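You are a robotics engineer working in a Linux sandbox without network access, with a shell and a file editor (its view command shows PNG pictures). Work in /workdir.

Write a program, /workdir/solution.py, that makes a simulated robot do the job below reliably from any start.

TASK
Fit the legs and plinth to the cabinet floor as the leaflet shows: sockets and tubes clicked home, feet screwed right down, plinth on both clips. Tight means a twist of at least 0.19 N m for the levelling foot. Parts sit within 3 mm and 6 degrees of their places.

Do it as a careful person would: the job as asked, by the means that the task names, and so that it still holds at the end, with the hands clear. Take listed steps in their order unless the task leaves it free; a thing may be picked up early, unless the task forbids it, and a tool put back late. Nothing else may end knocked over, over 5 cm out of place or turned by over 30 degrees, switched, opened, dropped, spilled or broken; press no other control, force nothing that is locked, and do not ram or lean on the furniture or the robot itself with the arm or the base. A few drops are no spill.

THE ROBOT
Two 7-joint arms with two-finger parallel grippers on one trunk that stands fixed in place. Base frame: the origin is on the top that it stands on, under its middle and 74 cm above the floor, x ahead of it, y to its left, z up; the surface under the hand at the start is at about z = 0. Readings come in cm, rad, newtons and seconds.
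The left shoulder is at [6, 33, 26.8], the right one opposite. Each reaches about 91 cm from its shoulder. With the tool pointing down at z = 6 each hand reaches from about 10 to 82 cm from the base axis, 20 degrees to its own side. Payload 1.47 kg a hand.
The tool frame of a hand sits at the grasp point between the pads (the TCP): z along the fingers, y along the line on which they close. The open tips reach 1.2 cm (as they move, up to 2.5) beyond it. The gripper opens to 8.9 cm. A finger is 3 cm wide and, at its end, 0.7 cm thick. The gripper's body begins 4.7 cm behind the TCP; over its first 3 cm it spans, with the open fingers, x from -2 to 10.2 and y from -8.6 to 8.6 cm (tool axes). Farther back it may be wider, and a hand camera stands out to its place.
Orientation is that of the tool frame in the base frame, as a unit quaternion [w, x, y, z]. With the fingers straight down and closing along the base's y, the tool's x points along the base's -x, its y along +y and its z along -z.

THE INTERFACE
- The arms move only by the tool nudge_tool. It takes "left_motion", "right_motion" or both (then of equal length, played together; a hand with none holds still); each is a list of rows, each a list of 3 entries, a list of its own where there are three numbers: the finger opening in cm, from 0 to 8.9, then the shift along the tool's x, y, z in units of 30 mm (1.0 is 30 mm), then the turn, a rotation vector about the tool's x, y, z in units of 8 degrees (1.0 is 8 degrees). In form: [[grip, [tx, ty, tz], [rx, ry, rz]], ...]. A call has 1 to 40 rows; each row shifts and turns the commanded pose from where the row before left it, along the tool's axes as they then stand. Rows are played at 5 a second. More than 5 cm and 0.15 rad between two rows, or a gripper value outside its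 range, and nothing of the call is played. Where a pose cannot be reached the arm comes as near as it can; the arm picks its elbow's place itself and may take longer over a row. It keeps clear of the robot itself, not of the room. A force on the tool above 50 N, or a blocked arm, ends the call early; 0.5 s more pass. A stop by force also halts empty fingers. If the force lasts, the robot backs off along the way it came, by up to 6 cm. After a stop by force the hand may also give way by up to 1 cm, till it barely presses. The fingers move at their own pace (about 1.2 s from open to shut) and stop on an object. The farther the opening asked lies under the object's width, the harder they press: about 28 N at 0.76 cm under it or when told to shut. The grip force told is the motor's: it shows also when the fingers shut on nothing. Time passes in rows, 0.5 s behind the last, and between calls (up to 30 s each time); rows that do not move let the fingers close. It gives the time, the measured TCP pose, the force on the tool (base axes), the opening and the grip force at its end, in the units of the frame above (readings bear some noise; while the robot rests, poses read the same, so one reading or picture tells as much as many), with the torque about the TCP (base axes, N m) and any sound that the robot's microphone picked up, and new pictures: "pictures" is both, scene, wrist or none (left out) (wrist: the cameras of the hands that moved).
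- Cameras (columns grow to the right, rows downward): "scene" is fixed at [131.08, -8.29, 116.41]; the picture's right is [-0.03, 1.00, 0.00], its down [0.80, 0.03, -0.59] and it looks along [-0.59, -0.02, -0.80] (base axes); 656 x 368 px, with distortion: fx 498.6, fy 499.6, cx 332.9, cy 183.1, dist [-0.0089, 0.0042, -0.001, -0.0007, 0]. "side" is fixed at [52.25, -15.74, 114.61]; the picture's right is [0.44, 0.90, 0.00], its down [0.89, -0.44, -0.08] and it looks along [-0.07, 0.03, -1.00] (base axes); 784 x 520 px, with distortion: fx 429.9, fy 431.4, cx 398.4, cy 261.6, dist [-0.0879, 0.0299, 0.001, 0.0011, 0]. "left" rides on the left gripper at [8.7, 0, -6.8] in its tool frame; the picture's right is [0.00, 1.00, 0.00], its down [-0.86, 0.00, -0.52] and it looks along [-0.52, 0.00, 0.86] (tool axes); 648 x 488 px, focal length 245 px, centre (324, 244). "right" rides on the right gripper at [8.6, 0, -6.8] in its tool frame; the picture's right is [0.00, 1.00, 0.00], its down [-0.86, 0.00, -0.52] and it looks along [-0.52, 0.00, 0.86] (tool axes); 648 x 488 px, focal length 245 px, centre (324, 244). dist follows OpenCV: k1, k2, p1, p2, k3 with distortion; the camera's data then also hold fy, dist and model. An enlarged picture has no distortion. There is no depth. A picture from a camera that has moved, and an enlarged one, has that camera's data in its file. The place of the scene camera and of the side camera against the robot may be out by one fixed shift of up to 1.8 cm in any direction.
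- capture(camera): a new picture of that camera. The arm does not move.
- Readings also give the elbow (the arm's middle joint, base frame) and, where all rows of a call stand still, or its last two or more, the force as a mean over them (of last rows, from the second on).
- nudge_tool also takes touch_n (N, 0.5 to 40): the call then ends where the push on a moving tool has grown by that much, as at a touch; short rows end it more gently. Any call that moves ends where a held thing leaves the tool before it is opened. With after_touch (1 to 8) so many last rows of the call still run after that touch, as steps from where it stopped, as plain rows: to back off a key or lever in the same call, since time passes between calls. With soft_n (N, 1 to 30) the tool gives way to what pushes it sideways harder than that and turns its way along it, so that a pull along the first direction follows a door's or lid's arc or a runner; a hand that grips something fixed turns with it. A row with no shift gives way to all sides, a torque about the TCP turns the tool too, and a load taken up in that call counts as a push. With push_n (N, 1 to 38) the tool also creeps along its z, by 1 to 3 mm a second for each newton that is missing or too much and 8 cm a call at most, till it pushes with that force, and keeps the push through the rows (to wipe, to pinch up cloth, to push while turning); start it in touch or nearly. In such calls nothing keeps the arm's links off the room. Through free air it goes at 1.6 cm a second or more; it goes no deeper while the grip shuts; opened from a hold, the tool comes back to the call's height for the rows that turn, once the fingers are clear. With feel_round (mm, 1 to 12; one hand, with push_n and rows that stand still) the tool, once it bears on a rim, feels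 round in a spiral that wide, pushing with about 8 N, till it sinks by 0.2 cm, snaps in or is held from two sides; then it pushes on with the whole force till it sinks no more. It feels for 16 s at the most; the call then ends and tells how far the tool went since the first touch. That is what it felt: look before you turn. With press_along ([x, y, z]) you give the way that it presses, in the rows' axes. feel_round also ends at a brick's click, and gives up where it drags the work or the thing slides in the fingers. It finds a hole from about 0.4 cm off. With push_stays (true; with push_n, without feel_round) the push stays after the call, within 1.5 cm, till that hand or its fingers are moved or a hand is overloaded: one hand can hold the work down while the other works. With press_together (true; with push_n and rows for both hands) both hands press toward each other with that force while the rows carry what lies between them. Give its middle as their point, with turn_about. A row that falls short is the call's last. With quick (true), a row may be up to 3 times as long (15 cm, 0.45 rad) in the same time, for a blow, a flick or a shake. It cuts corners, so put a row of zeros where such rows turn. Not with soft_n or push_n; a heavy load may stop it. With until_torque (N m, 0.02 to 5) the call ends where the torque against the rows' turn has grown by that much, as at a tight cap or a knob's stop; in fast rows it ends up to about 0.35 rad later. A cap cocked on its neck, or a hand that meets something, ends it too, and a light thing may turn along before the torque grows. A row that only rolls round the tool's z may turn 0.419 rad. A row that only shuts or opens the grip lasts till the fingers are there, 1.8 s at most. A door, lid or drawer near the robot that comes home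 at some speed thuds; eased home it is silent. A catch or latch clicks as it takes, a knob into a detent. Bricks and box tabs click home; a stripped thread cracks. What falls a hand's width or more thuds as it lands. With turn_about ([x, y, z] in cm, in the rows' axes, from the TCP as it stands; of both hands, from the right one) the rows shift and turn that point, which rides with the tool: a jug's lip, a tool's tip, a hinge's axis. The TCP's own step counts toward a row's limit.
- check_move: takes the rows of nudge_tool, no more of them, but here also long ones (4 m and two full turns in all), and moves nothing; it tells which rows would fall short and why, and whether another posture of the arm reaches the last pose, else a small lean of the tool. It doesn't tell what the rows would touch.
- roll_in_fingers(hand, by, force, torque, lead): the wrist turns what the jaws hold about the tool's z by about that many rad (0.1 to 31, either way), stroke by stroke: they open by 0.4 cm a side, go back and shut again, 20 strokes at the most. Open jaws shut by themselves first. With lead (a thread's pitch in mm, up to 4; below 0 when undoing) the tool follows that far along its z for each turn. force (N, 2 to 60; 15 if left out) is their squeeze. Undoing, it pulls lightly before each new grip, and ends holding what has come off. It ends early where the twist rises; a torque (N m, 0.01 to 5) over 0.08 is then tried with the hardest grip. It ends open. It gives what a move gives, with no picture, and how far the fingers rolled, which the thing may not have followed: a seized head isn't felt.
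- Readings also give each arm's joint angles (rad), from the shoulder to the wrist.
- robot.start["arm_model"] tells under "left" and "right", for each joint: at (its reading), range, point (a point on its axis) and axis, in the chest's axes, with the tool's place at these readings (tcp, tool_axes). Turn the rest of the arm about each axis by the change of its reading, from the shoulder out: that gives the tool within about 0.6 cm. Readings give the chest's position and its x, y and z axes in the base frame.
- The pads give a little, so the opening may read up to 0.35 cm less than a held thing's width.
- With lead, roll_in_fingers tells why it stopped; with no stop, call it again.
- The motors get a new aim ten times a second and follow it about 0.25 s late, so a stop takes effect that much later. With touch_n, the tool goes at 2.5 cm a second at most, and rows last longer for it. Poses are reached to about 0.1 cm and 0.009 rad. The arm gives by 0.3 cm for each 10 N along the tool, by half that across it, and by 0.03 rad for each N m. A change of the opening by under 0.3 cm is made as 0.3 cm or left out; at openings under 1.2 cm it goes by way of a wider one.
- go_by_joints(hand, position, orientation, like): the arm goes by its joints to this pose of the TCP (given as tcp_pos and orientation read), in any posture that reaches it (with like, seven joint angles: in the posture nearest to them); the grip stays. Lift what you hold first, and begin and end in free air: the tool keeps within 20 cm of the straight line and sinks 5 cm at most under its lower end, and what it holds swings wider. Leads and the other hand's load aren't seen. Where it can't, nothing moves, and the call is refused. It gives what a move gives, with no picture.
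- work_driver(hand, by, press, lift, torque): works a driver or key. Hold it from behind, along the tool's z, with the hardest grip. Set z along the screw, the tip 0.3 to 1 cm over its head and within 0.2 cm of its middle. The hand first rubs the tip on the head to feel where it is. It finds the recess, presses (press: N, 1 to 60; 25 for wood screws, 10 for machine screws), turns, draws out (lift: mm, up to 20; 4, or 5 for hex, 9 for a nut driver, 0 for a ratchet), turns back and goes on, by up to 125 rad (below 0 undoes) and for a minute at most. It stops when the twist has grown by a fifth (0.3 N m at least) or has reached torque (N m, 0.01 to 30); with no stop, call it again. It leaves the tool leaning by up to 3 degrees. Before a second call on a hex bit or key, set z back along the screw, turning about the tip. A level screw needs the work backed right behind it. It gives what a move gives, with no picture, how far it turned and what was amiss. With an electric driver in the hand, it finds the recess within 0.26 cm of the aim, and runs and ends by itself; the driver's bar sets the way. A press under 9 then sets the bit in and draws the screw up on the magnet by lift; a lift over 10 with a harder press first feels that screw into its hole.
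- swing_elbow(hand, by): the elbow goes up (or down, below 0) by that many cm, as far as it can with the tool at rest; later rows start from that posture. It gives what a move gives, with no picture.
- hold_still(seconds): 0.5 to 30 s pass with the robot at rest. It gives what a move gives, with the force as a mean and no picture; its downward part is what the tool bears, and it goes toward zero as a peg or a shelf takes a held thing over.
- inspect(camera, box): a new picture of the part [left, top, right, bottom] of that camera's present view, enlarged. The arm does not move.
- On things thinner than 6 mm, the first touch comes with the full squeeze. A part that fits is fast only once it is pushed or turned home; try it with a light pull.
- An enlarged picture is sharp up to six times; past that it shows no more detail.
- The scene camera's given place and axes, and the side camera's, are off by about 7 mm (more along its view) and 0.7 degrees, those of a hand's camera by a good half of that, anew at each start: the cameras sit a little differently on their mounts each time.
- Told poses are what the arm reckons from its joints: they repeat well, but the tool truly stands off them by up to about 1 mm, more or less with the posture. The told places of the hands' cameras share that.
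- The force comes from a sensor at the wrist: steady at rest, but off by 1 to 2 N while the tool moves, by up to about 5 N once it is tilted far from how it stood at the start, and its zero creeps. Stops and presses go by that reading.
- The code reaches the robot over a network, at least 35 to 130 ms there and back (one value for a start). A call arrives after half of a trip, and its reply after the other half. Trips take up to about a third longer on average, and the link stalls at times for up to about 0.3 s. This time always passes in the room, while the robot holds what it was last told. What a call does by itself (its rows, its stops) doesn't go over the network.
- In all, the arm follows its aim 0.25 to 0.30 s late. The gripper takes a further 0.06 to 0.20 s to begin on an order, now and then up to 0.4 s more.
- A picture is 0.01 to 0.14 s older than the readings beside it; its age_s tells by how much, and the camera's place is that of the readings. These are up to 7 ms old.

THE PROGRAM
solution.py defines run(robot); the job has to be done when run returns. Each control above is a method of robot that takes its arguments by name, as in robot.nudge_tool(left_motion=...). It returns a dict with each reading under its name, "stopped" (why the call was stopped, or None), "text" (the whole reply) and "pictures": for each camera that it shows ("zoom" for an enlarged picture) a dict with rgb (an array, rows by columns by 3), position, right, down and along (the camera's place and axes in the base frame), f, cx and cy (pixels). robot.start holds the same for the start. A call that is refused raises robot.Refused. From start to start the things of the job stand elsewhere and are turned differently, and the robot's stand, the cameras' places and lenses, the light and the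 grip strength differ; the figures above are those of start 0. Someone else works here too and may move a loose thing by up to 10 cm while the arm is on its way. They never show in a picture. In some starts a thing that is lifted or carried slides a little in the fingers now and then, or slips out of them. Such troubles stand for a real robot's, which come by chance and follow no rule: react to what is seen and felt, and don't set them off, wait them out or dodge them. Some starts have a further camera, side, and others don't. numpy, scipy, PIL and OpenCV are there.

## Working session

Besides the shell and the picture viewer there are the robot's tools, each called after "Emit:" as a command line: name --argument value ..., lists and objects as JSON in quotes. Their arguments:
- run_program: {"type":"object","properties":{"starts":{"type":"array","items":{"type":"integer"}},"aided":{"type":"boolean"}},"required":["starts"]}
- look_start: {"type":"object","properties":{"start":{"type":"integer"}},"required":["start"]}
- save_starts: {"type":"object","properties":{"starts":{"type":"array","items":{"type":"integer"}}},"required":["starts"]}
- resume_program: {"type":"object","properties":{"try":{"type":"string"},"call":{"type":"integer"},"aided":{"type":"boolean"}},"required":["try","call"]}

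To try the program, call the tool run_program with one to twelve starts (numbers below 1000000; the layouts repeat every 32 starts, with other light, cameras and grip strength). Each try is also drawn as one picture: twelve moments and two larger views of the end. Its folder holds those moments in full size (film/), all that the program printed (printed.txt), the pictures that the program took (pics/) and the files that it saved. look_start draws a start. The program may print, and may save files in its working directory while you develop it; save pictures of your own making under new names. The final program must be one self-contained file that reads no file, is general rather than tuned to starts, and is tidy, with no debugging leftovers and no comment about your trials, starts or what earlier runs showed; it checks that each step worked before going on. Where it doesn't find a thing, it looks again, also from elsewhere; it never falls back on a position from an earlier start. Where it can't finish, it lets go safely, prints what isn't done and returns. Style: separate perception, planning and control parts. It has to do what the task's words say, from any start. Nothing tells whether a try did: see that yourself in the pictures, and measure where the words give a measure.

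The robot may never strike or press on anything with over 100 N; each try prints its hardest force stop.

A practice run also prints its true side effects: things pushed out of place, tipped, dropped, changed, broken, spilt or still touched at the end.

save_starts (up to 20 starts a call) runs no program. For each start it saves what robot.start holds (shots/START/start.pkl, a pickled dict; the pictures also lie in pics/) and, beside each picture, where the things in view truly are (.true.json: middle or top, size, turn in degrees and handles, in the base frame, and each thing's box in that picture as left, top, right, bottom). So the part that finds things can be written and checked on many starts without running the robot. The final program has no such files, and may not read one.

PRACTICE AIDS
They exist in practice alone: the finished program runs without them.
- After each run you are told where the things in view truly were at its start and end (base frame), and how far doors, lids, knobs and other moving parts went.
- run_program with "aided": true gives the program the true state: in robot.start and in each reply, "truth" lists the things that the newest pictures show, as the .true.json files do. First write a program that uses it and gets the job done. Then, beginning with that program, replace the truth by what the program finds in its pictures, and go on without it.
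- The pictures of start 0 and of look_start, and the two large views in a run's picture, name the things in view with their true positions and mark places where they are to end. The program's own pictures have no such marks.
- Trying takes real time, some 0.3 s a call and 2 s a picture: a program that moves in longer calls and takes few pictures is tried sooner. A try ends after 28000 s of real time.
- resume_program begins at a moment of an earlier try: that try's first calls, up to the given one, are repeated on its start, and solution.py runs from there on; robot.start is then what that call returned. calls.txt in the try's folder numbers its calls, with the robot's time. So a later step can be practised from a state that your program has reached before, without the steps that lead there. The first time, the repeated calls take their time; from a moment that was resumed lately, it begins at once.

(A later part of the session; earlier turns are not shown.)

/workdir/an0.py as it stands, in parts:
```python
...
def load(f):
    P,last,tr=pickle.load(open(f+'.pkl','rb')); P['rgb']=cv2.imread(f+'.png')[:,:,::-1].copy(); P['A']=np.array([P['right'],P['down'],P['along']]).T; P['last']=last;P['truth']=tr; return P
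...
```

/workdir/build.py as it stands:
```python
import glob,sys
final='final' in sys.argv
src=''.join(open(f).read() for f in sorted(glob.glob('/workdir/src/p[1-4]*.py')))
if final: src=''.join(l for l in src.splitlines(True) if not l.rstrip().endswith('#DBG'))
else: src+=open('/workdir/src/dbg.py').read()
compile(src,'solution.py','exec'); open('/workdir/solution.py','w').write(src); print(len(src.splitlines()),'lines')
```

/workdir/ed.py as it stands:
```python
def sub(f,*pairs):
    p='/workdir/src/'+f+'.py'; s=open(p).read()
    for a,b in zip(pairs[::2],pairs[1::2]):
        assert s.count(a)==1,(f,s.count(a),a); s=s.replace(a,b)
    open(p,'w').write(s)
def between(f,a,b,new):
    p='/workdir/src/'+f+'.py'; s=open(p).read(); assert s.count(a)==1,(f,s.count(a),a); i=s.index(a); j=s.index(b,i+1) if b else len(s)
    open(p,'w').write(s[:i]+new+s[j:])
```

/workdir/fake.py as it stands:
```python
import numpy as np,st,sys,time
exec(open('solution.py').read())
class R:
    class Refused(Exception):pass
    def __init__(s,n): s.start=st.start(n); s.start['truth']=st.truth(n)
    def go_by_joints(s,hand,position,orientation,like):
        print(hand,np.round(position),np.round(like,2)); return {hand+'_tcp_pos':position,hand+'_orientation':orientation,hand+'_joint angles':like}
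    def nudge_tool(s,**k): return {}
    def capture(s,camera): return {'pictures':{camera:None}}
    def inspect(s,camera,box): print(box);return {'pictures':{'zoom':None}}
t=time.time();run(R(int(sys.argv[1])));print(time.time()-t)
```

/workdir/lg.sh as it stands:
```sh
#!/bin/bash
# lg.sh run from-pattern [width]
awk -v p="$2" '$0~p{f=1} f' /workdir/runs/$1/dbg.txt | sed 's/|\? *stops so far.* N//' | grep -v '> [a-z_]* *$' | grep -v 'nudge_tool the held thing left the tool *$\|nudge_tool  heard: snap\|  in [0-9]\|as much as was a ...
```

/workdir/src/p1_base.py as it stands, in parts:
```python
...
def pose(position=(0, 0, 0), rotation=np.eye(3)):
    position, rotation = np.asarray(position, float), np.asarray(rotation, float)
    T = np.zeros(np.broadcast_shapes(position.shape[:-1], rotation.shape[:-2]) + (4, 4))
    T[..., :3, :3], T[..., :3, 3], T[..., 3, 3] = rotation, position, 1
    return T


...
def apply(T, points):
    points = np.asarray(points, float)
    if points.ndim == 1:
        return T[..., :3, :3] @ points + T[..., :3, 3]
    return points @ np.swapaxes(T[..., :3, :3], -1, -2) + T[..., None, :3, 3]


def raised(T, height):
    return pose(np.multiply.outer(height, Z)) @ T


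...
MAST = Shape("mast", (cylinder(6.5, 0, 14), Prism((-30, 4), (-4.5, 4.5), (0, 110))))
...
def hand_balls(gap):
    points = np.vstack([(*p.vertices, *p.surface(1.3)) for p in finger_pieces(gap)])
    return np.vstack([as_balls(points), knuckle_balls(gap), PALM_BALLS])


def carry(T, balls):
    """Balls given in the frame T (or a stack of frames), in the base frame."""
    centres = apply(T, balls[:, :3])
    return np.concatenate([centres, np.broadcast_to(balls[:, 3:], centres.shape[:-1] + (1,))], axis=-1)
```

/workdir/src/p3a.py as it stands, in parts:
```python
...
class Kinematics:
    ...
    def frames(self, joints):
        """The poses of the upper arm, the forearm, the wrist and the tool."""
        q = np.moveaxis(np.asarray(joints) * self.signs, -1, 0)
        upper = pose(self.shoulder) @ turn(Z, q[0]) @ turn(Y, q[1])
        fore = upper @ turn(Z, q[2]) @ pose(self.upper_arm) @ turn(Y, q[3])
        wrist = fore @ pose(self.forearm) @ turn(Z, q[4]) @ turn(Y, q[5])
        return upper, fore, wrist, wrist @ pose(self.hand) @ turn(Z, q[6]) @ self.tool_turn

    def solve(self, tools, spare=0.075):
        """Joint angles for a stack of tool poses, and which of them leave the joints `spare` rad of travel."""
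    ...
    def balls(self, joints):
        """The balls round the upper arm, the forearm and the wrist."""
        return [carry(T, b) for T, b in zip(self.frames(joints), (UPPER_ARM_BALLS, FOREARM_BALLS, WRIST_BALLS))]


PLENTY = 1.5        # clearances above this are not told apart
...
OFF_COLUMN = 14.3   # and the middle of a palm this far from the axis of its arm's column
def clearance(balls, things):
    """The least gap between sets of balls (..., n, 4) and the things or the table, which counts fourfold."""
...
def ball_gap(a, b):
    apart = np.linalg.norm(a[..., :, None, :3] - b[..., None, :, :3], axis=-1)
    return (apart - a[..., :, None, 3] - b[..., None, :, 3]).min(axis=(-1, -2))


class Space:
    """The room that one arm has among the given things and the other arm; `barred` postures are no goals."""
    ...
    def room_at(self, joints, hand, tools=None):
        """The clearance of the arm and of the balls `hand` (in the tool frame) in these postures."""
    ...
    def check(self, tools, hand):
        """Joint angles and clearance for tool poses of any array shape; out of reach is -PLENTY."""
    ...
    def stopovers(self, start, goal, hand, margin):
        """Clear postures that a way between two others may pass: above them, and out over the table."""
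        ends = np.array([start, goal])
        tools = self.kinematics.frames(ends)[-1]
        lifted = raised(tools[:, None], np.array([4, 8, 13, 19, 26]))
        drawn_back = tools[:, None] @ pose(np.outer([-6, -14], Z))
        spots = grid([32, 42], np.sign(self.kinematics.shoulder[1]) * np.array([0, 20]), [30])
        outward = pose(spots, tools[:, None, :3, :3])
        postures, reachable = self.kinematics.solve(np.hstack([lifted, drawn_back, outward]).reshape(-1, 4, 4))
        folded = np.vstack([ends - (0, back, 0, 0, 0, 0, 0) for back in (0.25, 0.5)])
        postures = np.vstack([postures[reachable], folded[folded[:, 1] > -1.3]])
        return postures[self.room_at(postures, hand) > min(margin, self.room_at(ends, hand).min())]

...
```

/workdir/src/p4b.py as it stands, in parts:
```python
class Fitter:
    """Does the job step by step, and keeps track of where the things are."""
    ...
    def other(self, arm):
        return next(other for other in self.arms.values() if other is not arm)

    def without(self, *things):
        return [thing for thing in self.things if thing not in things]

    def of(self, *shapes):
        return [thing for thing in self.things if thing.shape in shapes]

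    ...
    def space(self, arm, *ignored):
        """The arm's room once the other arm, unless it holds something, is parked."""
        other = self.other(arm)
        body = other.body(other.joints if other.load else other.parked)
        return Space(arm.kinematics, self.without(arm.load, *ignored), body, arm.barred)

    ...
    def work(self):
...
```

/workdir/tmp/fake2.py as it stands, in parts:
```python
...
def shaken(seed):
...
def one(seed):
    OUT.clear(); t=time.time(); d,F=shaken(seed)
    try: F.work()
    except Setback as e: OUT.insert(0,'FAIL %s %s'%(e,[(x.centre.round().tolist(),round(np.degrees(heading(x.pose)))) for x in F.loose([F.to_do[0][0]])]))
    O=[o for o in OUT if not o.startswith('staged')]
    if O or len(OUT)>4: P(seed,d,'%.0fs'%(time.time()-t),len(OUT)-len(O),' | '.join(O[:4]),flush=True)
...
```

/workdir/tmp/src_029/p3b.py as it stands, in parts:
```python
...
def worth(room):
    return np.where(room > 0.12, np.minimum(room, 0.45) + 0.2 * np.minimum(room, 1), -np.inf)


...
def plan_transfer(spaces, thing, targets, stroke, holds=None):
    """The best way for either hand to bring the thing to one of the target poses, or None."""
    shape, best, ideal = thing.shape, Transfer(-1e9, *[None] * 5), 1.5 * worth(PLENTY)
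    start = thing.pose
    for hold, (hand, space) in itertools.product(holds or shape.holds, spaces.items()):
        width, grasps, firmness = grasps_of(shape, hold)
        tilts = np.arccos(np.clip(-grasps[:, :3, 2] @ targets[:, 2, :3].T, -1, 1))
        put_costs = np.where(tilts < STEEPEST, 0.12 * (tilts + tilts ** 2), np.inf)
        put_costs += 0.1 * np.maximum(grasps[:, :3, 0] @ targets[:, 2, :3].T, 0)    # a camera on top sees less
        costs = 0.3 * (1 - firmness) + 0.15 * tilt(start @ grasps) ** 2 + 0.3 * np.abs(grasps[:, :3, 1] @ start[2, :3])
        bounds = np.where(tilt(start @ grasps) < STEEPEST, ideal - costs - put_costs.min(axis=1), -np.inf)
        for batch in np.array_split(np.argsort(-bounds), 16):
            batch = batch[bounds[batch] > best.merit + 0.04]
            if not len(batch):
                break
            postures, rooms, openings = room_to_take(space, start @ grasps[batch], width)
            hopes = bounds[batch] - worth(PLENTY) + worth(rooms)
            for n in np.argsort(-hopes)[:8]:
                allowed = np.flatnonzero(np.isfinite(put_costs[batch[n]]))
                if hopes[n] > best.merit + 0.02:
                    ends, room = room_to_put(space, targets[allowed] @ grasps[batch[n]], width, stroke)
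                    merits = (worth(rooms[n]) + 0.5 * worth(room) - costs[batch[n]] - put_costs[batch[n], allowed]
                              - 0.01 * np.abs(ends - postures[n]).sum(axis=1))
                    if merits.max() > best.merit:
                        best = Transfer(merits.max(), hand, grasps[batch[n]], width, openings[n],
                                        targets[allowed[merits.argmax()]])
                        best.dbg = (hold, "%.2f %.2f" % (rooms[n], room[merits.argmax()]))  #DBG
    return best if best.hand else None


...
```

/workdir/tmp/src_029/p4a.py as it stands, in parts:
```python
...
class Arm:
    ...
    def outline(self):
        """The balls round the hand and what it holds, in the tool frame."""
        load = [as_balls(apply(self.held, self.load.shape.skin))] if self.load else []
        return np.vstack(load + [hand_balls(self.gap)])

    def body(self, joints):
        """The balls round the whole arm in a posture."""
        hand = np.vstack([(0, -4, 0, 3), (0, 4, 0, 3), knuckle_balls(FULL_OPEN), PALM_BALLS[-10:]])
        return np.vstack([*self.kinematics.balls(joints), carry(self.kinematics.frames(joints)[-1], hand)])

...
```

```bash
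cd /workdir && cat > tmp/f3.py <<'E'
exec(open('/workdir/tmp/fake2.py').read().split("def one(seed)")[0])
d,F=shaken(int(sys.argv[1]))
tr=Fitter.travel
def travel(s,arm,q):
    try: tr(s,arm,q)
    except Refusal:
        o=s.other(arm); sp=Space(arm.kinematics,s.without(arm.load),o.body(o.joints)); T=arm.kinematics.frames(q)[-1]
        P('NOWAY',arm.load and arm.load.shape.name,arm.joints,q,T[:3,3],T[:3,2],T[:3,0],sp.room_at(np.array([arm.joints,q]),arm.outline()))
        P('   up',sp.check(raised(T,np.arange(0,27,2.)),arm.outline())[1]); P('   back',sp.check(T@pose(-np.outer(np.arange(0,17,2.),Z)),arm.outline())[1]); raise
Fitter.travel=travel
try: F.work()
except Setback as e: P(e)
E
export OMP_NUM_THREADS=1; python3 tmp/f3.py 26 | head -15 & python3 tmp/f3.py 33 > tmp/o33; wait; cat tmp/o33
```

```text
NOWAY None [ 0.61  0.    0.    2.42 -0.    0.71 -0.96] [ 2.18 -0.63  0.    3.01 -0.49  0.91 -1.03] [-0.48 11.42  9.87] [ 0.35 -0.15 -0.92] [-0.85  0.36 -0.38] [1.5  0.49]
   up [0.49 0.88 0.88 1.07 1.07 1.07 1.07 1.07 1.07 1.07 1.07 1.07 1.07 1.07]
   back [0.49 1.29 1.5  1.5  1.5  1.5  1.5  1.5  1.5 ]
NOWAY None [ 0.61  0.    0.    2.42 -0.    0.71 -0.96] [ 2.31 -0.64  0.    3.05 -0.66  0.94 -0.96] [-0.58 11.61  9.78] [ 0.42 -0.27 -0.87] [-0.73  0.47 -0.5 ] [1.5  0.72]
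   up [0.72 0.72 0.72 1.04 1.5  1.5  1.5  1.5  1.5  1.5  1.5  1.5  1.5  1.5 ]
   back [0.72 1.38 1.5  1.5  1.5  1.5  1.5  1.5  1.5 ]
NOWAY None [ 0.61  0.    0.    2.42 -0.    0.71 -0.96] [ 2.18 -0.63  0.    3.01 -0.49  0.91  2.11] [-0.48 11.42  9.87] [ 0.35 -0.15 -0.92] [ 0.85 -0.36  0.38] [1.5  0.49]
   up [0.49 0.88 0.88 1.07 1.07 1.07 1.07 1.07 1.07 1.07 1.07 1.07 1.07 1.07]
   back [0.49 1.29 1.5  1.5  1.5  1.5  1.5  1.5  1.5 ]
NOWAY None [ 0.61  0.    0.    2.42 -0.    0.71 -0.96] [ 2.41 -0.42  0.    2.92 -0.68  1.07 -0.67] [-0.79 11.55  9.67] [ 0.56 -0.24 -0.79] [-0.73  0.31 -0.61] [1.5  0.58]
   up [0.58 0.58 0.58 1.04 1.27 1.27 1.27 1.27 1.27 1.27 1.27 1.27 1.27 1.27]
   back [0.58 1.2  1.5  1.5  1.5  1.5  1.5  1.5  1.5 ]
NOWAY None [ 0.61  0.    0.    2.42 -0.    0.71 -0.96] [ 2.31 -0.64  0.    3.05 -0.66  0.94  2.18] [-0.58 11.61  9.78] [ 0.42 -0.27 -0.87] [ 0.73 -0.47  0.5 ] [1.5  0.72]
   up [0.72 0.72 0.72 1.04 1.5  1.5  1.5  1.5  1.5  1.5  1.5  1.5  1.5  1.5 ]
   back [0.72 1.38 1.5  1.5  1.5  1.5  1.5  1.5  1.5 ]
NOWAY None [-0.71 -0.63 -0.    2.22 -0.    1.55 -0.01] [ 1.94 -0.71  0.    3.01 -0.21  1.04 -0.66] [ 2.82 14.45  9.93] [ 0.24  0.1  -0.97] [-0.88 -0.39 -0.26] [1.5  1.06]
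   up [1.06 1.06 1.06 1.06 1.06 1.06 1.06 1.06 1.06 1.06 1.06 1.06 1.06 1.06]
   back [ 1.06  0.85  0.64  0.43  0.22  0.01 -0.2  -0.41 -0.62]
```

```bash
cd /workdir && python3 - <<'E'
from ed import *
sub('p3a','''        """Clear postures that a way between two others may pass: above them, and out over the table."""''','''        """Clear postures that a way between two others may pass: above them, over the table and, at a pinch, anywhere."""''',
'''        postures = np.vstack([postures[reachable], folded[folded[:, 1] > -1.3]])
''','''        rng, count = np.random.default_rng(0), 60 * (margin < 1)
        stray = start + rng.uniform(0, 1, (count, 1)) * (goal - start) + rng.normal(0, 0.3, (count, 7)) * (1, 1, 0, 1, 1, 1, 1)
        stray, possible = self.kinematics.solve(self.kinematics.frames(stray)[-1])
        postures = np.vstack([postures[reachable], folded[folded[:, 1] > -1.3], stray[possible]])
''')
E
export OMP_NUM_THREADS=1; time (python3 tmp/f3.py 26 | head -6 & python3 tmp/f3.py 33 > tmp/o33; wait; cat tmp/o33)
```

```text
NOWAY None [ 0.61  0.    0.    2.42 -0.    0.71 -0.96] [ 2.18 -0.63  0.    3.01 -0.49  0.91 -1.03] [-0.48 11.42  9.87] [ 0.35 -0.15 -0.92] [-0.85  0.36 -0.38] [1.5  0.49]
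   up [0.49 0.88 0.88 1.07 1.07 1.07 1.07 1.07 1.07 1.07 1.07 1.07 1.07 1.07]
   back [0.49 1.29 1.5  1.5  1.5  1.5  1.5  1.5  1.5 ]
NOWAY None [ 0.61  0.    0.    2.42 -0.    0.71 -0.96] [ 2.31 -0.64  0.    3.05 -0.66  0.94 -0.96] [-0.58 11.61  9.78] [ 0.42 -0.27 -0.87] [-0.73  0.47 -0.5 ] [1.5  0.72]
   up [0.72 0.72 0.72 1.04 1.5  1.5  1.5  1.5  1.5  1.5  1.5  1.5  1.5  1.5 ]
   back [0.72 1.38 1.5  1.5  1.5  1.5  1.5  1.5  1.5 ]
NOWAY None [-0.71 -0.63 -0.    2.22 -0.    1.55 -0.01] [ 1.94 -0.71  0.    3.01 -0.21  1.04 -0.66] [ 2.82 14.45  9.93] [ 0.24  0.1  -0.97] [-0.88 -0.39 -0.26] [1.5  1.06]
   up [1.06 1.06 1.06 1.06 1.06 1.06 1.06 1.06 1.06 1.06 1.06 1.06 1.06 1.06]
   back [ 1.06  0.85  0.64  0.43  0.22  0.01 -0.2  -0.41 -0.62]
real	1m30.519s
user	2m23.438s
sys	0m0.327s
```

```bash
cd /workdir && cat > tmp/f4.py <<'E'
exec(open('/workdir/tmp/fake2.py').read().split("def one(seed)")[0])
for seed,a,b in ((26,[0.61,0,0,2.42,0,.71,-.96],[2.18,-.63,0,3.01,-.49,.91,-1.03]),(33,[-.71,-.63,0,2.22,0,1.55,0],[1.94,-.71,0,3.01,-.21,1.04,-.66])):
    d,F=shaken(seed); arm=F.arms['left']; sp=F.space(arm); K=arm.kinematics; H=hand_balls(6)
    Q=np.linspace(a,b,16); u,f,w=K.balls(Q); T=K.frames(Q)[-1]
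    P(sp.room_at(Q,H)); P('mast',clearance(carry(T,H),F.of(MAST))); P('marm',clearance(np.hstack([u,f,w]),F.of(MAST))); bulk=np.hstack([w,carry(T,H[::-4])]); P('self',ball_gap(bulk,u)); P('col',np.linalg.norm(np.maximum(apply(T,-7*Z)-K.shoulder,(-np.inf,-np.inf,0)),axis=1)-OFF_COLUMN)
E
python3 tmp/f4.py
```

```text
[ 1.5   1.5   1.5   1.5   1.5   1.5   0.48 -1.34 -3.3  -6.7  -6.61 -4.74 -3.3  -2.92 -1.45  0.3 ]
mast [ 1.5   1.5   1.5   1.5   1.5   1.5   1.5   0.48 -3.3  -6.7  -5.11 -3.94 -3.3  -2.92 -1.45  0.3 ]
marm [ 1.5   1.5   1.5   1.5   1.5   1.5   0.48 -1.34 -2.01 -5.58 -6.61 -4.74 -2.58 -0.2   1.5   1.5 ]
self [22.28 21.52 20.43 19.2  17.96 16.71 15.45 14.18 12.91 11.62 10.34  9.05  7.76  6.47  5.19  3.91]
col [27.2  25.84 24.47 23.11 21.74 20.39 19.05 17.72 16.41 15.12 13.86 12.63 11.43 10.26  9.14  8.06]
[ 1.5   1.5   1.5   1.5   1.5   1.5   1.5   1.5   1.5   1.5   1.5   1.5  -0.2  -3.58 -1.28  1.02]
mast [ 1.5   1.5   1.5   1.5   1.5   1.5   1.5   1.5   1.5   1.5   1.5   1.5   0.84 -3.58 -0.97  1.5 ]
marm [ 1.5   1.5   1.5   1.5   1.5   1.5   1.5   1.5   1.5   1.5   1.5   1.5  -0.2  -2.74 -1.28  1.02]
self [22.56 21.83 21.06 20.33 19.65 18.98 18.07 17.19 16.16 14.7  13.13 11.55  9.96  8.38  6.79  5.22]
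col [18.91 18.   17.09 16.19 15.31 14.44 13.59 12.77 11.98 11.23 10.47  9.63  8.73  7.74  6.69  5.57]
```

```bash
cd /workdir && python3 - <<'E'
from ed import *
between('p3a','        rng, count = np.random.default_rng(0), 60','        return postures[self.room_at','''        swivelled = np.c_[ends[::-1, 0], ends[:, 1:]]
        postures = np.vstack([postures[reachable], folded[folded[:, 1] > -1.3], swivelled[:2 * (margin < 1)]])
''')
sub('p3a','above them, over the table and, at a pinch, anywhere."""','above them, and out over the table."""')
E
export OMP_NUM_THREADS=1; time (python3 tmp/f3.py 26 | grep -v '^   ' & python3 tmp/f3.py 33 > tmp/o33; wait; cat tmp/o33)
```

```text
NOWAY None [ 0.61  0.    0.    2.42 -0.    0.71 -0.96] [ 2.18 -0.63  0.    3.01 -0.49  0.91 -1.03] [-0.48 11.42  9.87] [ 0.35 -0.15 -0.92] [-0.85  0.36 -0.38] [1.5  0.49]
NOWAY None [ 0.61  0.    0.    2.42 -0.    0.71 -0.96] [ 2.31 -0.64  0.    3.05 -0.66  0.94 -0.96] [-0.58 11.61  9.78] [ 0.42 -0.27 -0.87] [-0.73  0.47 -0.5 ] [1.5  0.72]
NOWAY None [ 0.61  0.    0.    2.42 -0.    0.71 -0.96] [ 2.18 -0.63  0.    3.01 -0.49  0.91  2.11] [-0.48 11.42  9.87] [ 0.35 -0.15 -0.92] [ 0.85 -0.36  0.38] [1.5  0.49]
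NOWAY None [ 0.61  0.    0.    2.42 -0.    0.71 -0.96] [ 2.41 -0.42  0.    2.92 -0.68  1.07 -0.67] [-0.79 11.55  9.67] [ 0.56 -0.24 -0.79] [-0.73  0.31 -0.61] [1.5  0.58]
NOWAY None [ 0.61  0.    0.    2.42 -0.    0.71 -0.96] [ 2.31 -0.64  0.    3.05 -0.66  0.94  2.18] [-0.58 11.61  9.78] [ 0.42 -0.27 -0.87] [ 0.73 -0.47  0.5 ] [1.5  0.72]
NOWAY None [ 0.61  0.    0.    2.42 -0.    0.71 -0.96] [ 2.41 -0.42  0.    2.92 -0.68  1.07  2.47] [-0.79 11.55  9.67] [ 0.56 -0.24 -0.79] [ 0.73 -0.31  0.61] [1.5  0.58]
NOWAY None [ 0.61  0.    0.    2.42 -0.    0.71 -0.96] [ 2.56 -0.42  0.    2.96 -0.8   1.13 -0.61] [-1.07 11.93 10.03] [ 0.59 -0.38 -0.71] [-0.59  0.38 -0.71] [1.5  0.98]
NOWAY None [ 0.61  0.    0.    2.42 -0.    0.71 -0.96] [ 2.68 -0.4   0.    3.02 -0.94  1.17  2.61] [-0.63 11.83  9.82] [ 0.58 -0.54 -0.61] [ 0.45 -0.41  0.79] [1.5  0.97]
the left arm has no clear way
NOWAY None [-0.71 -0.63 -0.    2.22 -0.    1.55 -0.01] [ 1.94 -0.71  0.    3.01 -0.21  1.04 -0.66] [ 2.82 14.45  9.93] [ 0.24  0.1  -0.97] [-0.88 -0.39 -0.26] [1.5  1.06]
   up [1.06 1.06 1.06 1.06 1.06 1.06 1.06 1.06 1.06 1.06 1.06 1.06 1.06 1.06]
   back [ 1.06  0.85  0.64  0.43  0.22  0.01 -0.2  -0.41 -0.62]
real	0m52.096s
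user	1m33.501s
sys	0m0.277s
```

```bash
cd /workdir && python3 - <<'E'
from ed import *
between('p3a','        swivelled = np.c_','        return postures[self.room_at','''        rng, count = np.random.default_rng(0), 60 * (margin < 1)
        stray = start + rng.uniform(0, 1, (count, 1)) * (goal - start) + rng.normal(0, 0.3, (count, 7))
        stray, possible = self.kinematics.solve(self.kinematics.frames(stray * (1, 1, 0, 1, 1, 1, 1))[-1])
        postures = np.vstack([postures[reachable], folded[folded[:, 1] > -1.3], stray[possible]])
''')
sub('p3a','above them, and out over the table."""','above them, over the table or, at a pinch, anywhere."""')
sub('p3b','''            hopes = bounds[batch] - worth(PLENTY) + worth(rooms)
''','''            ease = worth(rooms) - np.maximum(np.abs(postures[:, 0]) - 1.7, 0)       # the mast bars the way backward
            hopes = bounds[batch] - worth(PLENTY) + ease
''','merits = (worth(rooms[n]) + 0.5','merits = (ease[n] + 0.5')
E
export OMP_NUM_THREADS=1; time (python3 tmp/f3.py 26 | grep -v '^   ' & python3 tmp/f3.py 33 > tmp/o33; wait; cat tmp/o33)
```

```text
real	0m34.375s
user	0m52.766s
sys	0m0.322s
```

```bash
cd /workdir && export OMP_NUM_THREADS=1 OPENBLAS_NUM_THREADS=1; time timeout 575 python3 tmp/fake2.py 50 110; python3 build.py; ./lg.sh 030_start71 'CHECKPOINT clip' 260 | sed 's/(Hold(piece=\([0-9]\).*))/p\1/' | head -24
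```

```text
57 025_start12 186s 0 Trying again: the left arm has no clear way. | Trying again: the left arm has no clear way. | Trying again: the socket cannot be brought to its place as it is held. | Trying again: the socket cannot be brought to its place as it is held.
73 030_start64 31s 2 Trying again: the left arm has no clear way.
69 025_start12 145s 0 FAIL no clip can be taken where it lies [([11.0, 25.0, 2.0], -49)] | Trying again: no clip can be taken where it lies. | Trying again: no clip can be taken where it lies. | Trying again: no clip can be taken where it lies.
85 029_start44 31s 1 Trying again: the clip cannot be brought to its place as it is held.
2183 lines
291 t469 CHECKPOINT clip
291 t469 take clip [38.3 24.1 1.7] right p1, '0.80 0.48') [0. 0.]
295 t477 pre #34 0.70 [-0.09 0.06 0.] [0. 0. -0.3] true[-0.03 -0.11 0.18] tilt 0
302 t487 held #35 0.00 [0. 0. 0.] [0. 0. 0.] true[-0.04 -0.06 -0.08] tilt 5
302 t487 mate #36 0.00 [0. 0. 0.] [0. 0. 0.] true[0.01 0.11 0.] tilt 0
305 t490 enter 13.31 True
315 t514 meas #37 0.68 [0.02 -0. 0.] [0. 0. 0.4] true[-0. -0.03 0.18] tilt 0
315 t514 CHECKPOINT clip
315 t514 take clip [17. 36.5 1.7] left p0, '0.41 0.52') [38. 38.]
317 t519 > REFUSED go_by_joints it found no way there; nothing moved
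318 t520 > REFUSED go_by_joints it found no way there; nothing moved
319 t521 > REFUSED go_by_joints it found no way there; nothing moved
320 t523 > nudge_tool left hand out of reach, approached as far as the arm can: row 5 (row 5: the arm would meet the robot's body; short by 1.4 cm and 0.052 rad)
321 t524 > nudge_tool left hand out of reach, approached as far as the arm can: row 1 (row 1: the arm would meet the robot's body; short by 1.5 cm and 0.052 rad)
322 t525 > nudge_tool left hand out of reach, approached as far as the arm can: row 1 (row 1: the arm would meet the robot's body; short by 1.5 cm and 0.07 rad)
322 t525 BARRED False [-0.016, -0.473, 0.061, 2.946, -0.22, 1.258, -0.262] [0.082, -0.449, 0.0, 2.976, -0.254, 1.24, -0.24] 6.2
322 t525 Trying again: the left hand cannot get to its goal.
322 t525 take clip [17. 36.5 1.7] left p0, '0.41 0.52') [38. 37.]
323 t526 > REFUSED go_by_joints it found no way there; nothing moved
324 t529 > REFUSED go_by_joints it found no way there; nothing moved
324 t529 > REFUSED go_by_joints it found no way there; nothing moved
325 t530 > REFUSED go_by_joints it found no way there; nothing moved
326 t531 > REFUSED go_by_joints it found no way there; nothing moved
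327 t532 > nudge_tool left hand out of reach, approached as far as the arm can: row 2 (row 2: the arm would meet the robot's body; short by 0.2 cm and 0.087 rad)
real	9m35.015s
user	0m0.360s
sys	0m0.056s
```

Emit:
run_program --starts '[42,47,64,67,68,70,72,73,75,77]' --aided true

```text
start 42: the program ran to its end; ended at 1047 s after 579 calls; force stops 0; side effects: none; picture: runs/031_start42/film.png
truly, at the start (base frame, cm): plinth clip middle [35.6, 27.6, 1.9], turned -118.0 degrees; plinth clip middle [25.7, 31.2, 1.9], turned 72.0 degrees; plinth board middle [76.3, -33.2, 7.5], turned 45.0 degrees; leg socket middle [36.2, 12.7, 2.2], turned -99.0 degrees; leg tube middle [74.4, -12.7, 1.5], turned 4.0 degrees; levelling foot middle [86.7, -38.9, 2.5], turned 179.0 degrees; leg socket middle [22.2, 23.9, 2.1], turned 141.0 degrees; leg tube middle [82.6, -17.4, 1.5], turned -17.0 degrees; levelling foot middle [56.6, -25.1, 2.5], turned -162.0 degrees; leg socket middle [18.8, 4.3, 2.1], turned -95.0 degrees; leg tube middle [65.6, -16.5, 5.2], turned 135.0 degrees; levelling foot middle [39.3, -23.6, 2.5], turned 176.0 degrees; leg socket middle [8.5, 12.5, 2.1], turned 137.0 degrees; leg tube middle [68.5, -23.3, 1.5], turned -136.0 degrees; levelling foot middle [51.5, -33.2, 2.5], turned 122.0 degrees; cabinet floor panel middle [47.5, -4.1, 0.9], turned 135.0 degrees
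truly, at the end (base frame, cm): plinth clip middle [49.4, -16.4, 6.9], turned 136.0 degrees; plinth clip middle [35.3, -2.2, 6.9], turned 137.0 degrees; plinth board middle [39.7, -12.1, 8.9], turned 135.0 degrees; leg socket middle [61.0, -4.9, 3.0], turned -135.0 degrees; leg tube middle [46.9, 9.3, 7.6], turned 30.0 degrees; levelling foot middle [50.4, -15.4, 13.9], turned -95.0 degrees; leg socket middle [46.9, 9.3, 3.0], turned 135.0 degrees; leg tube middle [50.4, -15.4, 7.6], turned -6.0 degrees; levelling foot middle [46.9, 9.3, 13.9], turned -145.0 degrees; leg socket middle [50.4, -15.4, 3.0], turned -135.0 degrees; leg tube middle [36.3, -1.2, 7.6], turned 145.0 degrees; levelling foot middle [36.3, -1.2, 13.9], turned -170.0 degrees; leg socket middle [36.3, -1.2, 3.0], turned -135.0 degrees; leg tube middle [61.0, -4.9, 7.6], turned -29.0 degrees; levelling foot middle [61.0, -4.9, 13.9], turned 128.0 degrees; cabinet leaflet middle [38.7, -47.3, 13.3], turned 130.0 degrees

start 47: the program ran to its end; ended at 1115 s after 592 calls; force stops 0; side effects: none; picture: runs/031_start47/film.png
truly, at the start (base frame, cm): plinth clip middle [37.9, 21.5, 1.9], turned -37.0 degrees; plinth clip middle [24.2, 36.1, 1.9], turned 143.0 degrees; plinth board middle [76.3, -33.2, 7.5], turned 45.0 degrees; leg socket middle [29.1, 13.7, 2.1], turned -4.0 degrees; leg tube middle [71.2, -10.5, 1.5], turned -141.0 degrees; levelling foot middle [46.4, -31.9, 2.5], turned 51.0 degrees; leg socket middle [21.4, 24.8, 2.1], turned -62.0 degrees; leg tube middle [79.9, -18.8, 5.2], turned 121.0 degrees; levelling foot middle [71.6, -28.9, 2.5], turned 138.0 degrees; leg socket middle [19.9, -0.8, 2.1], turned 170.0 degrees; leg tube middle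 [60.0, -21.3, 1.5], turned -165.0 degrees; levelling foot middle [62.9, -32.2, 2.5], turned 75.0 degrees; leg socket middle [12.0, 14.2, 2.1], turned 47.0 degrees; leg tube middle [70.7, -18.5, 1.5], turned -163.0 degrees; levelling foot middle [54.4, -39.4, 2.5], turned -113.0 degrees; cabinet floor panel middle [47.5, -4.1, 0.9], turned 135.0 degrees
truly, at the end (base frame, cm): plinth clip middle [49.3, -16.4, 6.9], turned 135.0 degrees; plinth clip middle [35.2, -2.3, 6.9], turned 135.0 degrees; plinth board middle [39.6, -12.0, 8.9], turned 135.0 degrees; leg socket middle [61.0, -4.9, 3.0], turned -45.0 degrees; leg tube middle [61.0, -4.9, 7.6], turned -46.0 degrees; levelling foot middle [36.2, -1.2, 13.9], turned 59.0 degrees; leg socket middle [46.9, 9.3, 3.0], turned -45.0 degrees; leg tube middle [36.2, -1.2, 7.6], turned 165.0 degrees; levelling foot middle [50.3, -15.4, 13.9], turned 119.0 degrees; leg socket middle [50.3, -15.4, 3.0], turned 135.0 degrees; leg tube middle [46.9, 9.3, 7.6], turned 172.0 degrees; levelling foot middle [46.9, 9.3, 13.9], turned 82.0 degrees; leg socket middle [36.2, -1.2, 3.0], turned 44.0 degrees; leg tube middle [50.3, -15.4, 7.6], turned 113.0 degrees; levelling foot middle [61.0, -4.9, 13.9], turned -106.0 degrees; cabinet leaflet middle [37.1, -49.6, 13.3], turned 122.0 degrees

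start 64: the program ran to its end; ended at 1180 s after 658 calls; force stops 0; side effects: none; picture: runs/031_start64/film.png
truly, at the start (base frame, cm): plinth clip middle [31.6, 12.2, 1.9], turned 56.0 degrees; plinth clip middle [6.9, 20.8, 1.9], turned 22.0 degrees; plinth board middle [69.3, -40.3, 7.5], turned 45.0 degrees; leg socket middle [25.5, 8.0, 2.1], turned 120.0 degrees; leg tube middle [62.4, -15.9, 1.5], turned -58.0 degrees; levelling foot middle [55.1, -37.9, 2.5], turned -31.0 degrees; leg socket middle [22.2, 16.4, 2.1], turned 148.0 degrees; leg tube middle [78.2, -23.3, 1.5], turned 26.0 degrees; levelling foot middle [43.2, -41.1, 2.5], turned -39.0 degrees; leg socket middle [15.4, -4.1, 2.1], turned -165.0 degrees; leg tube middle [60.2, -22.5, 1.5], turned -3.0 degrees; levelling foot middle [33.4, -39.0, 2.5], turned -162.0 degrees; leg socket middle [10.0, 8.7, 2.1], turned -42.0 degrees; leg tube middle [67.9, -29.9, 1.5], turned 29.0 degrees; levelling foot middle [80.7, -41.4, 2.5], turned -132.0 degrees; cabinet floor panel middle [40.4, -11.2, 0.9], turned 135.0 degrees
truly, at the end (base frame, cm): plinth clip middle [42.2, -23.4, 6.9], turned 134.0 degrees; plinth clip middle [28.2, -9.3, 6.9], turned 133.0 degrees; plinth board middle [32.5, -18.9, 8.9], turned 135.0 degrees; leg socket middle [39.8, 2.3, 3.0], turned 135.0 degrees; leg tube middle [53.9, -12.0, 7.6], turned 66.0 degrees; levelling foot middle [39.8, 2.3, 13.9], turned -18.0 degrees; leg socket middle [53.9, -12.0, 3.0], turned 134.0 degrees; leg tube middle [29.1, -8.3, 7.6], turned 20.0 degrees; levelling foot middle [29.1, -8.3, 13.9], turned -26.0 degrees; leg socket middle [43.2, -22.5, 3.0], turned 134.0 degrees; leg tube middle [43.2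, -22.5, 7.6], turned 39.0 degrees; levelling foot middle [53.9, -12.0, 13.9], turned -65.0 degrees; leg socket middle [29.1, -8.3, 3.0], turned -45.0 degrees; leg tube middle [39.8, 2.3, 7.6], turned 108.0 degrees; levelling foot middle [43.2, -22.5, 13.9], turned -60.0 degrees; cabinet leaflet middle [26.1, -53.7, 13.3], turned 135.0 degrees
Trying again: the clip cannot be brought to its place as it is held.

start 67: the program ran to its end; ended at 1021 s after 593 calls; force stops 0; side effects: none; picture: runs/031_start67/film.png
truly, at the start (base frame, cm): plinth clip middle [34.1, 21.7, 1.9], turned 40.0 degrees; plinth clip middle [24.1, 31.3, 1.9], turned 67.0 degrees; plinth board middle [69.3, -33.2, 7.5], turned 45.0 degrees; leg socket middle [27.1, 14.4, 2.1], turned 141.0 degrees; leg tube middle [64.0, -10.4, 5.2], turned 127.0 degrees; levelling foot middle [55.5, -21.3, 2.5], turned 135.0 degrees; leg socket middle [16.0, 26.5, 2.1], turned 55.0 degrees; leg tube middle [68.4, -19.2, 1.5], turned 62.0 degrees; levelling foot middle [31.5, -21.5, 2.5], turned -170.0 degrees; leg socket middle [20.1, 10.7, 2.1], turned 66.0 degrees; leg tube middle [59.0, -15.1, 5.2], turned 135.0 degrees; levelling foot middle [39.1, -35.1, 2.5], turned -121.0 degrees; leg socket middle [3.1, 12.7, 2.1], turned -116.0 degrees; leg tube middle [51.8, -26.9, 1.5], turned 119.0 degrees; levelling foot middle [72.2, -43.6, 2.5], turned -154.0 degrees; cabinet floor panel middle [40.4, -4.1, 0.9], turned 135.0 degrees
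truly, at the end (base frame, cm): plinth clip middle [42.3, -16.4, 6.9], turned 138.0 degrees; plinth clip middle [28.3, -2.2, 6.9], turned 137.0 degrees; plinth board middle [32.7, -12.1, 8.9], turned 135.0 degrees; leg socket middle [53.9, -4.9, 3.0], turned 45.0 degrees; leg tube middle [39.8, 9.3, 7.6], turned 136.0 degrees; levelling foot middle [39.8, 9.3, 13.9], turned 140.0 degrees; leg socket middle [39.8, 9.3, 3.0], turned 135.0 degrees; leg tube middle [43.2, -15.4, 7.6], turned 20.0 degrees; levelling foot middle [29.2, -1.2, 13.9], turned -163.0 degrees; leg socket middle [43.2, -15.4, 3.0], turned 45.0 degrees; leg tube middle [29.2, -1.2, 7.6], turned 165.0 degrees; levelling foot middle [43.2, -15.4, 13.9], turned -110.0 degrees; leg socket middle [29.2, -1.2, 3.0], turned -45.0 degrees; leg tube middle [53.9, -4.9, 7.6], turned 94.0 degrees; levelling foot middle [53.9, -4.9, 13.9], turned -140.0 degrees; cabinet leaflet middle [30.4, -51.0, 13.3], turned 143.0 degrees
Trying again: the socket has left the fingers.

start 68: the program ran to its end; ended at 1085 s after 613 calls; force stops 0; side effects: none; picture: runs/031_start68/film.png
truly, at the start (base frame, cm): plinth clip middle [36.5, 17.9, 1.9], turned 53.0 degrees; plinth clip middle [26.4, 24.2, 1.9], turned 19.0 degrees; plinth board middle [76.3, -33.2, 7.5], turned 45.0 degrees; leg socket middle [30.3, 10.9, 2.1], turned 37.0 degrees; leg tube middle [72.1, -6.2, 1.5], turned 50.0 degrees; levelling foot middle [63.1, -23.2, 2.5], turned 145.0 degrees; leg socket middle [10.2, 14.1, 2.1], turned -124.0 degrees; leg tube middle [84.1, -18.3, 1.5], turned 48.0 degrees; levelling foot middle [55.0, -41.1, 2.5], turned 44.0 degrees; leg socket middle [25.2, 5.8, 2.1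], turned -144.0 degrees; leg tube middle [66.4, -16.3, 1.5], turned -92.0 degrees; levelling foot middle [51.6, -31.8, 2.5], turned 158.0 degrees; leg socket middle [15.9, -8.4, 2.1], turned -132.0 degrees; leg tube middle [72.3, -23.5, 1.5], turned -136.0 degrees; levelling foot middle [65.7, -34.2, 2.5], turned 113.0 degrees; cabinet leaflet middle [34.8, -45.6, 13.3], turned 133.0 degrees
truly, at the end (base frame, cm): plinth clip middle [49.4, -16.4, 6.9], turned 136.0 degrees; plinth clip middle [35.3, -2.2, 6.9], turned 136.0 degrees; plinth board middle [39.8, -12.0, 8.9], turned 135.0 degrees; leg socket middle [61.0, -4.8, 3.0], turned 45.0 degrees; leg tube middle [46.9, 9.3, 7.6], turned -78.0 degrees; levelling foot middle [46.9, 9.3, 13.9], turned 151.0 degrees; leg socket middle [36.3, -1.2, 3.0], turned -135.0 degrees; leg tube middle [50.4, -15.4, 7.6], turned -135.0 degrees; levelling foot middle [61.0, -4.8, 13.9], turned 50.0 degrees; leg socket middle [50.4, -15.4, 3.0], turned 135.0 degrees; leg tube middle [36.3, -1.2, 7.6], turned 5.0 degrees; levelling foot middle [36.3, -1.2, 13.9], turned 169.0 degrees; leg socket middle [46.9, 9.3, 3.0], turned -135.0 degrees; leg tube middle [61.0, -4.8, 7.6], turned -109.0 degrees; levelling foot middle [50.4, -15.4, 13.9], turned 131.0 degrees; cabinet leaflet middle [34.8, -45.6, 13.3], turned 133.0 degrees

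start 70: the program ran to its end; ended at 1357 s after 700 calls; force stops 0; side effects: none; picture: runs/031_start70/film.png
truly, at the start (base frame, cm): plinth clip middle [37.4, 18.1, 1.9], turned 37.0 degrees; plinth clip middle [23.5, 25.3, 1.9], turned 58.0 degrees; plinth board middle [72.8, -36.7, 7.5], turned 45.0 degrees; leg socket middle [26.5, 15.2, 2.1], turned 137.0 degrees; leg tube middle [67.4, -11.3, 1.5], turned 58.0 degrees; levelling foot middle [42.9, -32.9, 2.5], turned -66.0 degrees; leg socket middle [7.4, 17.6, 2.1], turned 176.0 degrees; leg tube middle [78.0, -20.9, 1.5], turned -77.0 degrees; levelling foot middle [54.5, -30.1, 2.5], turned -115.0 degrees; leg socket middle [21.6, 6.0, 2.1], turned 106.0 degrees; leg tube middle [60.5, -22.3, 1.5], turned 171.0 degrees; levelling foot middle [51.8, -42.0, 2.5], turned 98.0 degrees; leg socket middle [18.7, 18.3, 2.1], turned -108.0 degrees; leg tube middle [73.0, -28.4, 1.5], turned -119.0 degrees; levelling foot middle [63.4, -34.9, 2.5], turned 123.0 degrees; cabinet floor panel middle [44.0, -7.6, 0.9], turned 135.0 degrees
truly, at the end (base frame, cm): plinth clip middle [45.8, -19.9, 6.9], turned 136.0 degrees; plinth clip middle [31.7, -5.7, 6.9], turned 136.0 degrees; plinth board middle [36.1, -15.6, 8.9], turned 135.0 degrees; leg socket middle [57.4, -8.4, 3.0], turned 135.0 degrees; leg tube middle [46.7, -19.0, 7.6], turned 75.0 degrees; levelling foot middle [32.7, -4.7, 13.9], turned -40.0 degrees; leg socket middle [32.7, -4.7, 3.0], turned -135.0 degrees; leg tube middle [43.4, 5.8, 7.6], turned -1.0 degrees; levelling foot middle [46.7, -19.0, 13.9], turned -80.0 degrees; leg socket middle [46.7, -19.0, 3.0], turned 45.0 degrees; leg tube middle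 [32.7, -4.7, 7.6], turned 153.0 degrees; levelling foot middle [43.4, 5.8, 13.9], turned 124.0 degrees; leg socket middle [43.4, 5.8, 3.0], turned -135.0 degrees; leg tube middle [57.4, -8.4, 7.6], turned -18.0 degrees; levelling foot middle [57.4, -8.4, 13.9], turned 179.0 degrees; cabinet leaflet middle [32.1, -50.7, 13.3], turned 128.0 degrees
Trying again: a foot is not where it was.
Trying again: the plinth is not on both pins.

start 72: the program ran to its end; ended at 1196 s after 645 calls; force stops 0; side effects: none; picture: runs/031_start72/film.png
truly, at the start (base frame, cm): plinth clip middle [41.8, 21.3, 1.9], turned 48.0 degrees; plinth clip middle [19.8, 25.2, 1.9], turned 100.0 degrees; plinth board middle [76.3, -33.2, 7.5], turned 45.0 degrees; leg socket middle [32.4, 14.4, 2.1], turned 157.0 degrees; leg tube middle [69.8, -8.4, 1.5], turned 54.0 degrees; levelling foot middle [63.8, -22.1, 2.5], turned 113.0 degrees; leg socket middle [27.6, 20.4, 2.1], turned 132.0 degrees; leg tube middle [85.5, -17.5, 1.5], turned 134.0 degrees; levelling foot middle [65.0, -33.5, 2.5], turned -153.0 degrees; leg socket middle [24.1, 5.3, 2.1], turned 27.0 degrees; leg tube middle [69.7, -14.0, 5.2], turned 139.0 degrees; levelling foot middle [78.3, -14.9, 2.5], turned 45.0 degrees; leg socket middle [18.4, 13.2, 2.1], turned -169.0 degrees; leg tube middle [71.7, -19.9, 5.2], turned 144.0 degrees; levelling foot middle [52.6, -30.9, 2.5], turned -131.0 degrees; cabinet floor panel middle [47.5, -4.1, 0.9], turned 135.0 degrees
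truly, at the end (base frame, cm): plinth clip middle [49.3, -16.4, 6.9], turned 139.0 degrees; plinth clip middle [35.2, -2.3, 6.9], turned 138.0 degrees; plinth board middle [39.7, -12.2, 8.9], turned 135.0 degrees; leg socket middle [60.9, -4.9, 3.0], turned 135.0 degrees; leg tube middle [50.3, -15.4, 7.6], turned 82.0 degrees; levelling foot middle [60.9, -4.9, 13.9], turned 116.0 degrees; leg socket middle [46.9, 9.3, 3.0], turned 135.0 degrees; leg tube middle [60.9, -4.9, 7.6], turned -162.0 degrees; levelling foot middle [50.3, -15.4, 13.9], turned -145.0 degrees; leg socket middle [36.2, -1.2, 3.0], turned 45.0 degrees; leg tube middle [36.2, -1.2, 7.6], turned 150.0 degrees; levelling foot middle [46.9, 9.3, 13.9], turned 60.0 degrees; leg socket middle [50.3, -15.4, 3.0], turned 135.0 degrees; leg tube middle [46.9, 9.3, 7.6], turned 159.0 degrees; levelling foot middle [36.2, -1.2, 13.9], turned -122.0 degrees; cabinet leaflet middle [36.9, -40.9, 13.3], turned 140.0 degrees
Trying again: the socket has left the fingers.
Trying again: the tube has left the fingers.

start 73: the program ran to its end; ended at 1032 s after 585 calls; force stops 0; side effects: none; picture: runs/031_start73/film.png
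truly, at the start (base frame, cm): plinth clip middle [39.4, 21.0, 1.9], turned -166.0 degrees; plinth clip middle [36.3, 33.6, 1.9], turned -172.0 degrees; plinth board middle [76.3, -33.2, 7.5], turned 45.0 degrees; leg socket middle [28.8, 16.3, 2.1], turned -76.0 degrees; leg tube middle [75.8, -9.5, 1.5], turned 43.0 degrees; levelling foot middle [61.3, -20.7, 2.5], turned -173.0 degrees; leg socket middle [26.0, 27.5, 2.1], turned 113.0 degrees; leg tube middle [83.0, -15.8, 1.5], turned 45.0 degrees; levelling foot middle [57.0, -40.8, 2.5], turned -100.0 degrees; leg socket middle [21.6, -8.3, 2.1], turned -78.0 degrees; leg tube middle [69.5, -13.8, 1.5], turned -31.0 degrees; levelling foot middle [42.8, -32.0, 2.5], turned 147.0 degrees; leg socket middle [16.6, 21.7, 2.1], turned -64.0 degrees; leg tube middle [75.2, -21.7, 5.2], turned 151.0 degrees; levelling foot middle [69.4, -26.7, 2.5], turned 172.0 degrees; cabinet floor panel middle [47.5, -4.1, 0.9], turned 135.0 degrees
truly, at the end (base frame, cm): plinth clip middle [49.2, -16.4, 6.9], turned 132.0 degrees; plinth clip middle [35.1, -2.2, 6.9], turned 132.0 degrees; plinth board middle [39.4, -11.9, 8.9], turned 135.0 degrees; leg socket middle [61.0, -4.9, 3.0], turned -135.0 degrees; leg tube middle [50.3, -15.4, 7.6], turned -96.0 degrees; levelling foot middle [46.9, 9.3, 13.9], turned -167.0 degrees; leg socket middle [36.2, -1.2, 3.0], turned 45.0 degrees; leg tube middle [61.0, -4.9, 7.6], turned 178.0 degrees; levelling foot middle [50.3, -15.4, 13.9], turned -92.0 degrees; leg socket middle [50.3, -15.4, 3.0], turned -135.0 degrees; leg tube middle [46.9, 9.3, 7.6], turned -28.0 degrees; levelling foot middle [36.2, -1.2, 13.9], turned 154.0 degrees; leg socket middle [46.9, 9.3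, 3.0], turned -46.0 degrees; leg tube middle [36.2, -1.2, 7.6], turned 157.0 degrees; levelling foot middle [61.0, -4.9, 13.9], turned 177.0 degrees; cabinet leaflet middle [38.2, -51.8, 13.3], turned 135.0 degrees

start 75: the program ran to its end; ended at 1084 s after 598 calls; force stops 0; side effects: none; picture: runs/031_start75/film.png
truly, at the start (base frame, cm): plinth clip middle [40.5, 26.8, 1.9], turned 25.0 degrees; plinth clip middle [23.6, 34.0, 1.9], turned 169.0 degrees; plinth board middle [76.3, -33.2, 7.5], turned 45.0 degrees; leg socket middle [35.7, 12.5, 2.1], turned -154.0 degrees; leg tube middle [72.5, -5.3, 1.5], turned 115.0 degrees; levelling foot middle [58.1, -41.0, 2.5], turned -155.0 degrees; leg socket middle [24.1, 22.0, 2.1], turned -138.0 degrees; leg tube middle [74.5, -12.5, 1.5], turned -175.0 degrees; levelling foot middle [64.6, -30.4, 2.5], turned -124.0 degrees; leg socket middle [23.1, 5.0, 2.1], turned -121.0 degrees; leg tube middle [64.6, -15.8, 1.5], turned -120.0 degrees; levelling foot middle [61.1, -22.5, 2.5], turned 144.0 degrees; leg socket middle [21.6, 14.4, 2.1], turned 146.0 degrees; leg tube middle [73.9, -22.5, 1.5], turned 165.0 degrees; levelling foot middle [46.9, -30.8, 2.5], turned 139.0 degrees; cabinet floor panel middle [47.5, -4.1, 0.9], turned 135.0 degrees
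truly, at the end (base frame, cm): plinth clip middle [49.3, -16.4, 6.9], turned 136.0 degrees; plinth clip middle [35.2, -2.2, 6.9], turned 136.0 degrees; plinth board middle [39.6, -12.1, 8.9], turned 135.0 degrees; leg socket middle [60.9, -4.9, 3.0], turned 134.0 degrees; leg tube middle [36.2, -1.2, 7.6], turned 89.0 degrees; levelling foot middle [50.3, -15.4, 13.9], turned -148.0 degrees; leg socket middle [36.2, -1.2, 3.0], turned -135.0 degrees; leg tube middle [60.9, -4.9, 7.6], turned -161.0 degrees; levelling foot middle [46.9, 9.3, 13.9], turned -116.0 degrees; leg socket middle [46.9, 9.3, 3.0], turned -135.0 degrees; leg tube middle [46.9, 9.3, 7.6], turned 177.0 degrees; levelling foot middle [60.9, -4.9, 13.9], turned 149.0 degrees; leg socket middle [50.3, -15.4, 3.0], turned 135.0 degrees; leg tube middle [50.3, -15.4, 7.6], turned -166.0 degrees; levelling foot middle [36.2, -1.2, 13.9], turned 152.0 degrees; cabinet leaflet middle [42.2, -47.6, 13.3], turned 135.0 degrees

start 77: the program ran to its end; ended at 1042 s after 564 calls; force stops 0; side effects: none; picture: runs/031_start77/film.png
truly, at the start (base frame, cm): plinth clip middle [31.2, 12.6, 1.9], turned 46.0 degrees; plinth clip middle [23.0, 26.5, 1.9], turned 34.0 degrees; plinth board middle [69.3, -40.3, 7.5], turned 45.0 degrees; leg socket middle [24.3, 8.3, 2.1], turned 16.0 degrees; leg tube middle [66.7, -20.8, 1.5], turned 68.0 degrees; levelling foot middle [63.1, -55.3, 2.5], turned 45.0 degrees; leg socket middle [18.2, 20.9, 2.1], turned 133.0 degrees; leg tube middle [73.2, -24.8, 1.5], turned 5.0 degrees; levelling foot middle [55.2, -35.0, 2.5], turned 112.0 degrees; leg socket middle [15.6, -2.0, 2.1], turned 26.0 degrees; leg tube middle [61.1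, -24.0, 1.5], turned 86.0 degrees; levelling foot middle [33.8, -31.0, 2.5], turned -146.0 degrees; leg socket middle [11.9, 9.4, 2.1], turned 38.0 degrees; leg tube middle [69.7, -30.8, 1.5], turned 14.0 degrees; levelling foot middle [40.1, -44.8, 2.5], turned -67.0 degrees; cabinet floor panel middle [40.4, -11.2, 0.9], turned 135.0 degrees
truly, at the end (base frame, cm): plinth clip middle [42.2, -23.5, 6.9], turned 133.0 degrees; plinth clip middle [28.1, -9.2, 6.9], turned 133.0 degrees; plinth board middle [32.3, -18.9, 8.9], turned 135.0 degrees; leg socket middle [53.9, -12.0, 3.0], turned -45.0 degrees; leg tube middle [39.8, 2.3, 7.6], turned 108.0 degrees; levelling foot middle [53.9, -12.0, 13.9], turned 62.0 degrees; leg socket middle [29.2, -8.3, 3.0], turned 134.0 degrees; leg tube middle [43.2, -22.5, 7.6], turned 60.0 degrees; levelling foot middle [39.8, 2.3, 13.9], turned 123.0 degrees; leg socket middle [43.2, -22.5, 3.0], turned -45.0 degrees; leg tube middle [29.2, -8.3, 7.6], turned 135.0 degrees; levelling foot middle [29.1, -8.3, 13.9], turned -136.0 degrees; leg socket middle [39.8, 2.3, 3.0], turned 45.0 degrees; leg tube middle [53.9, -12.0, 7.6], turned 124.0 degrees; levelling foot middle [43.2, -22.5, 13.9], turned -54.0 degrees; cabinet leaflet middle [27.6, -58.0, 13.3], turned 145.0 degrees
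```

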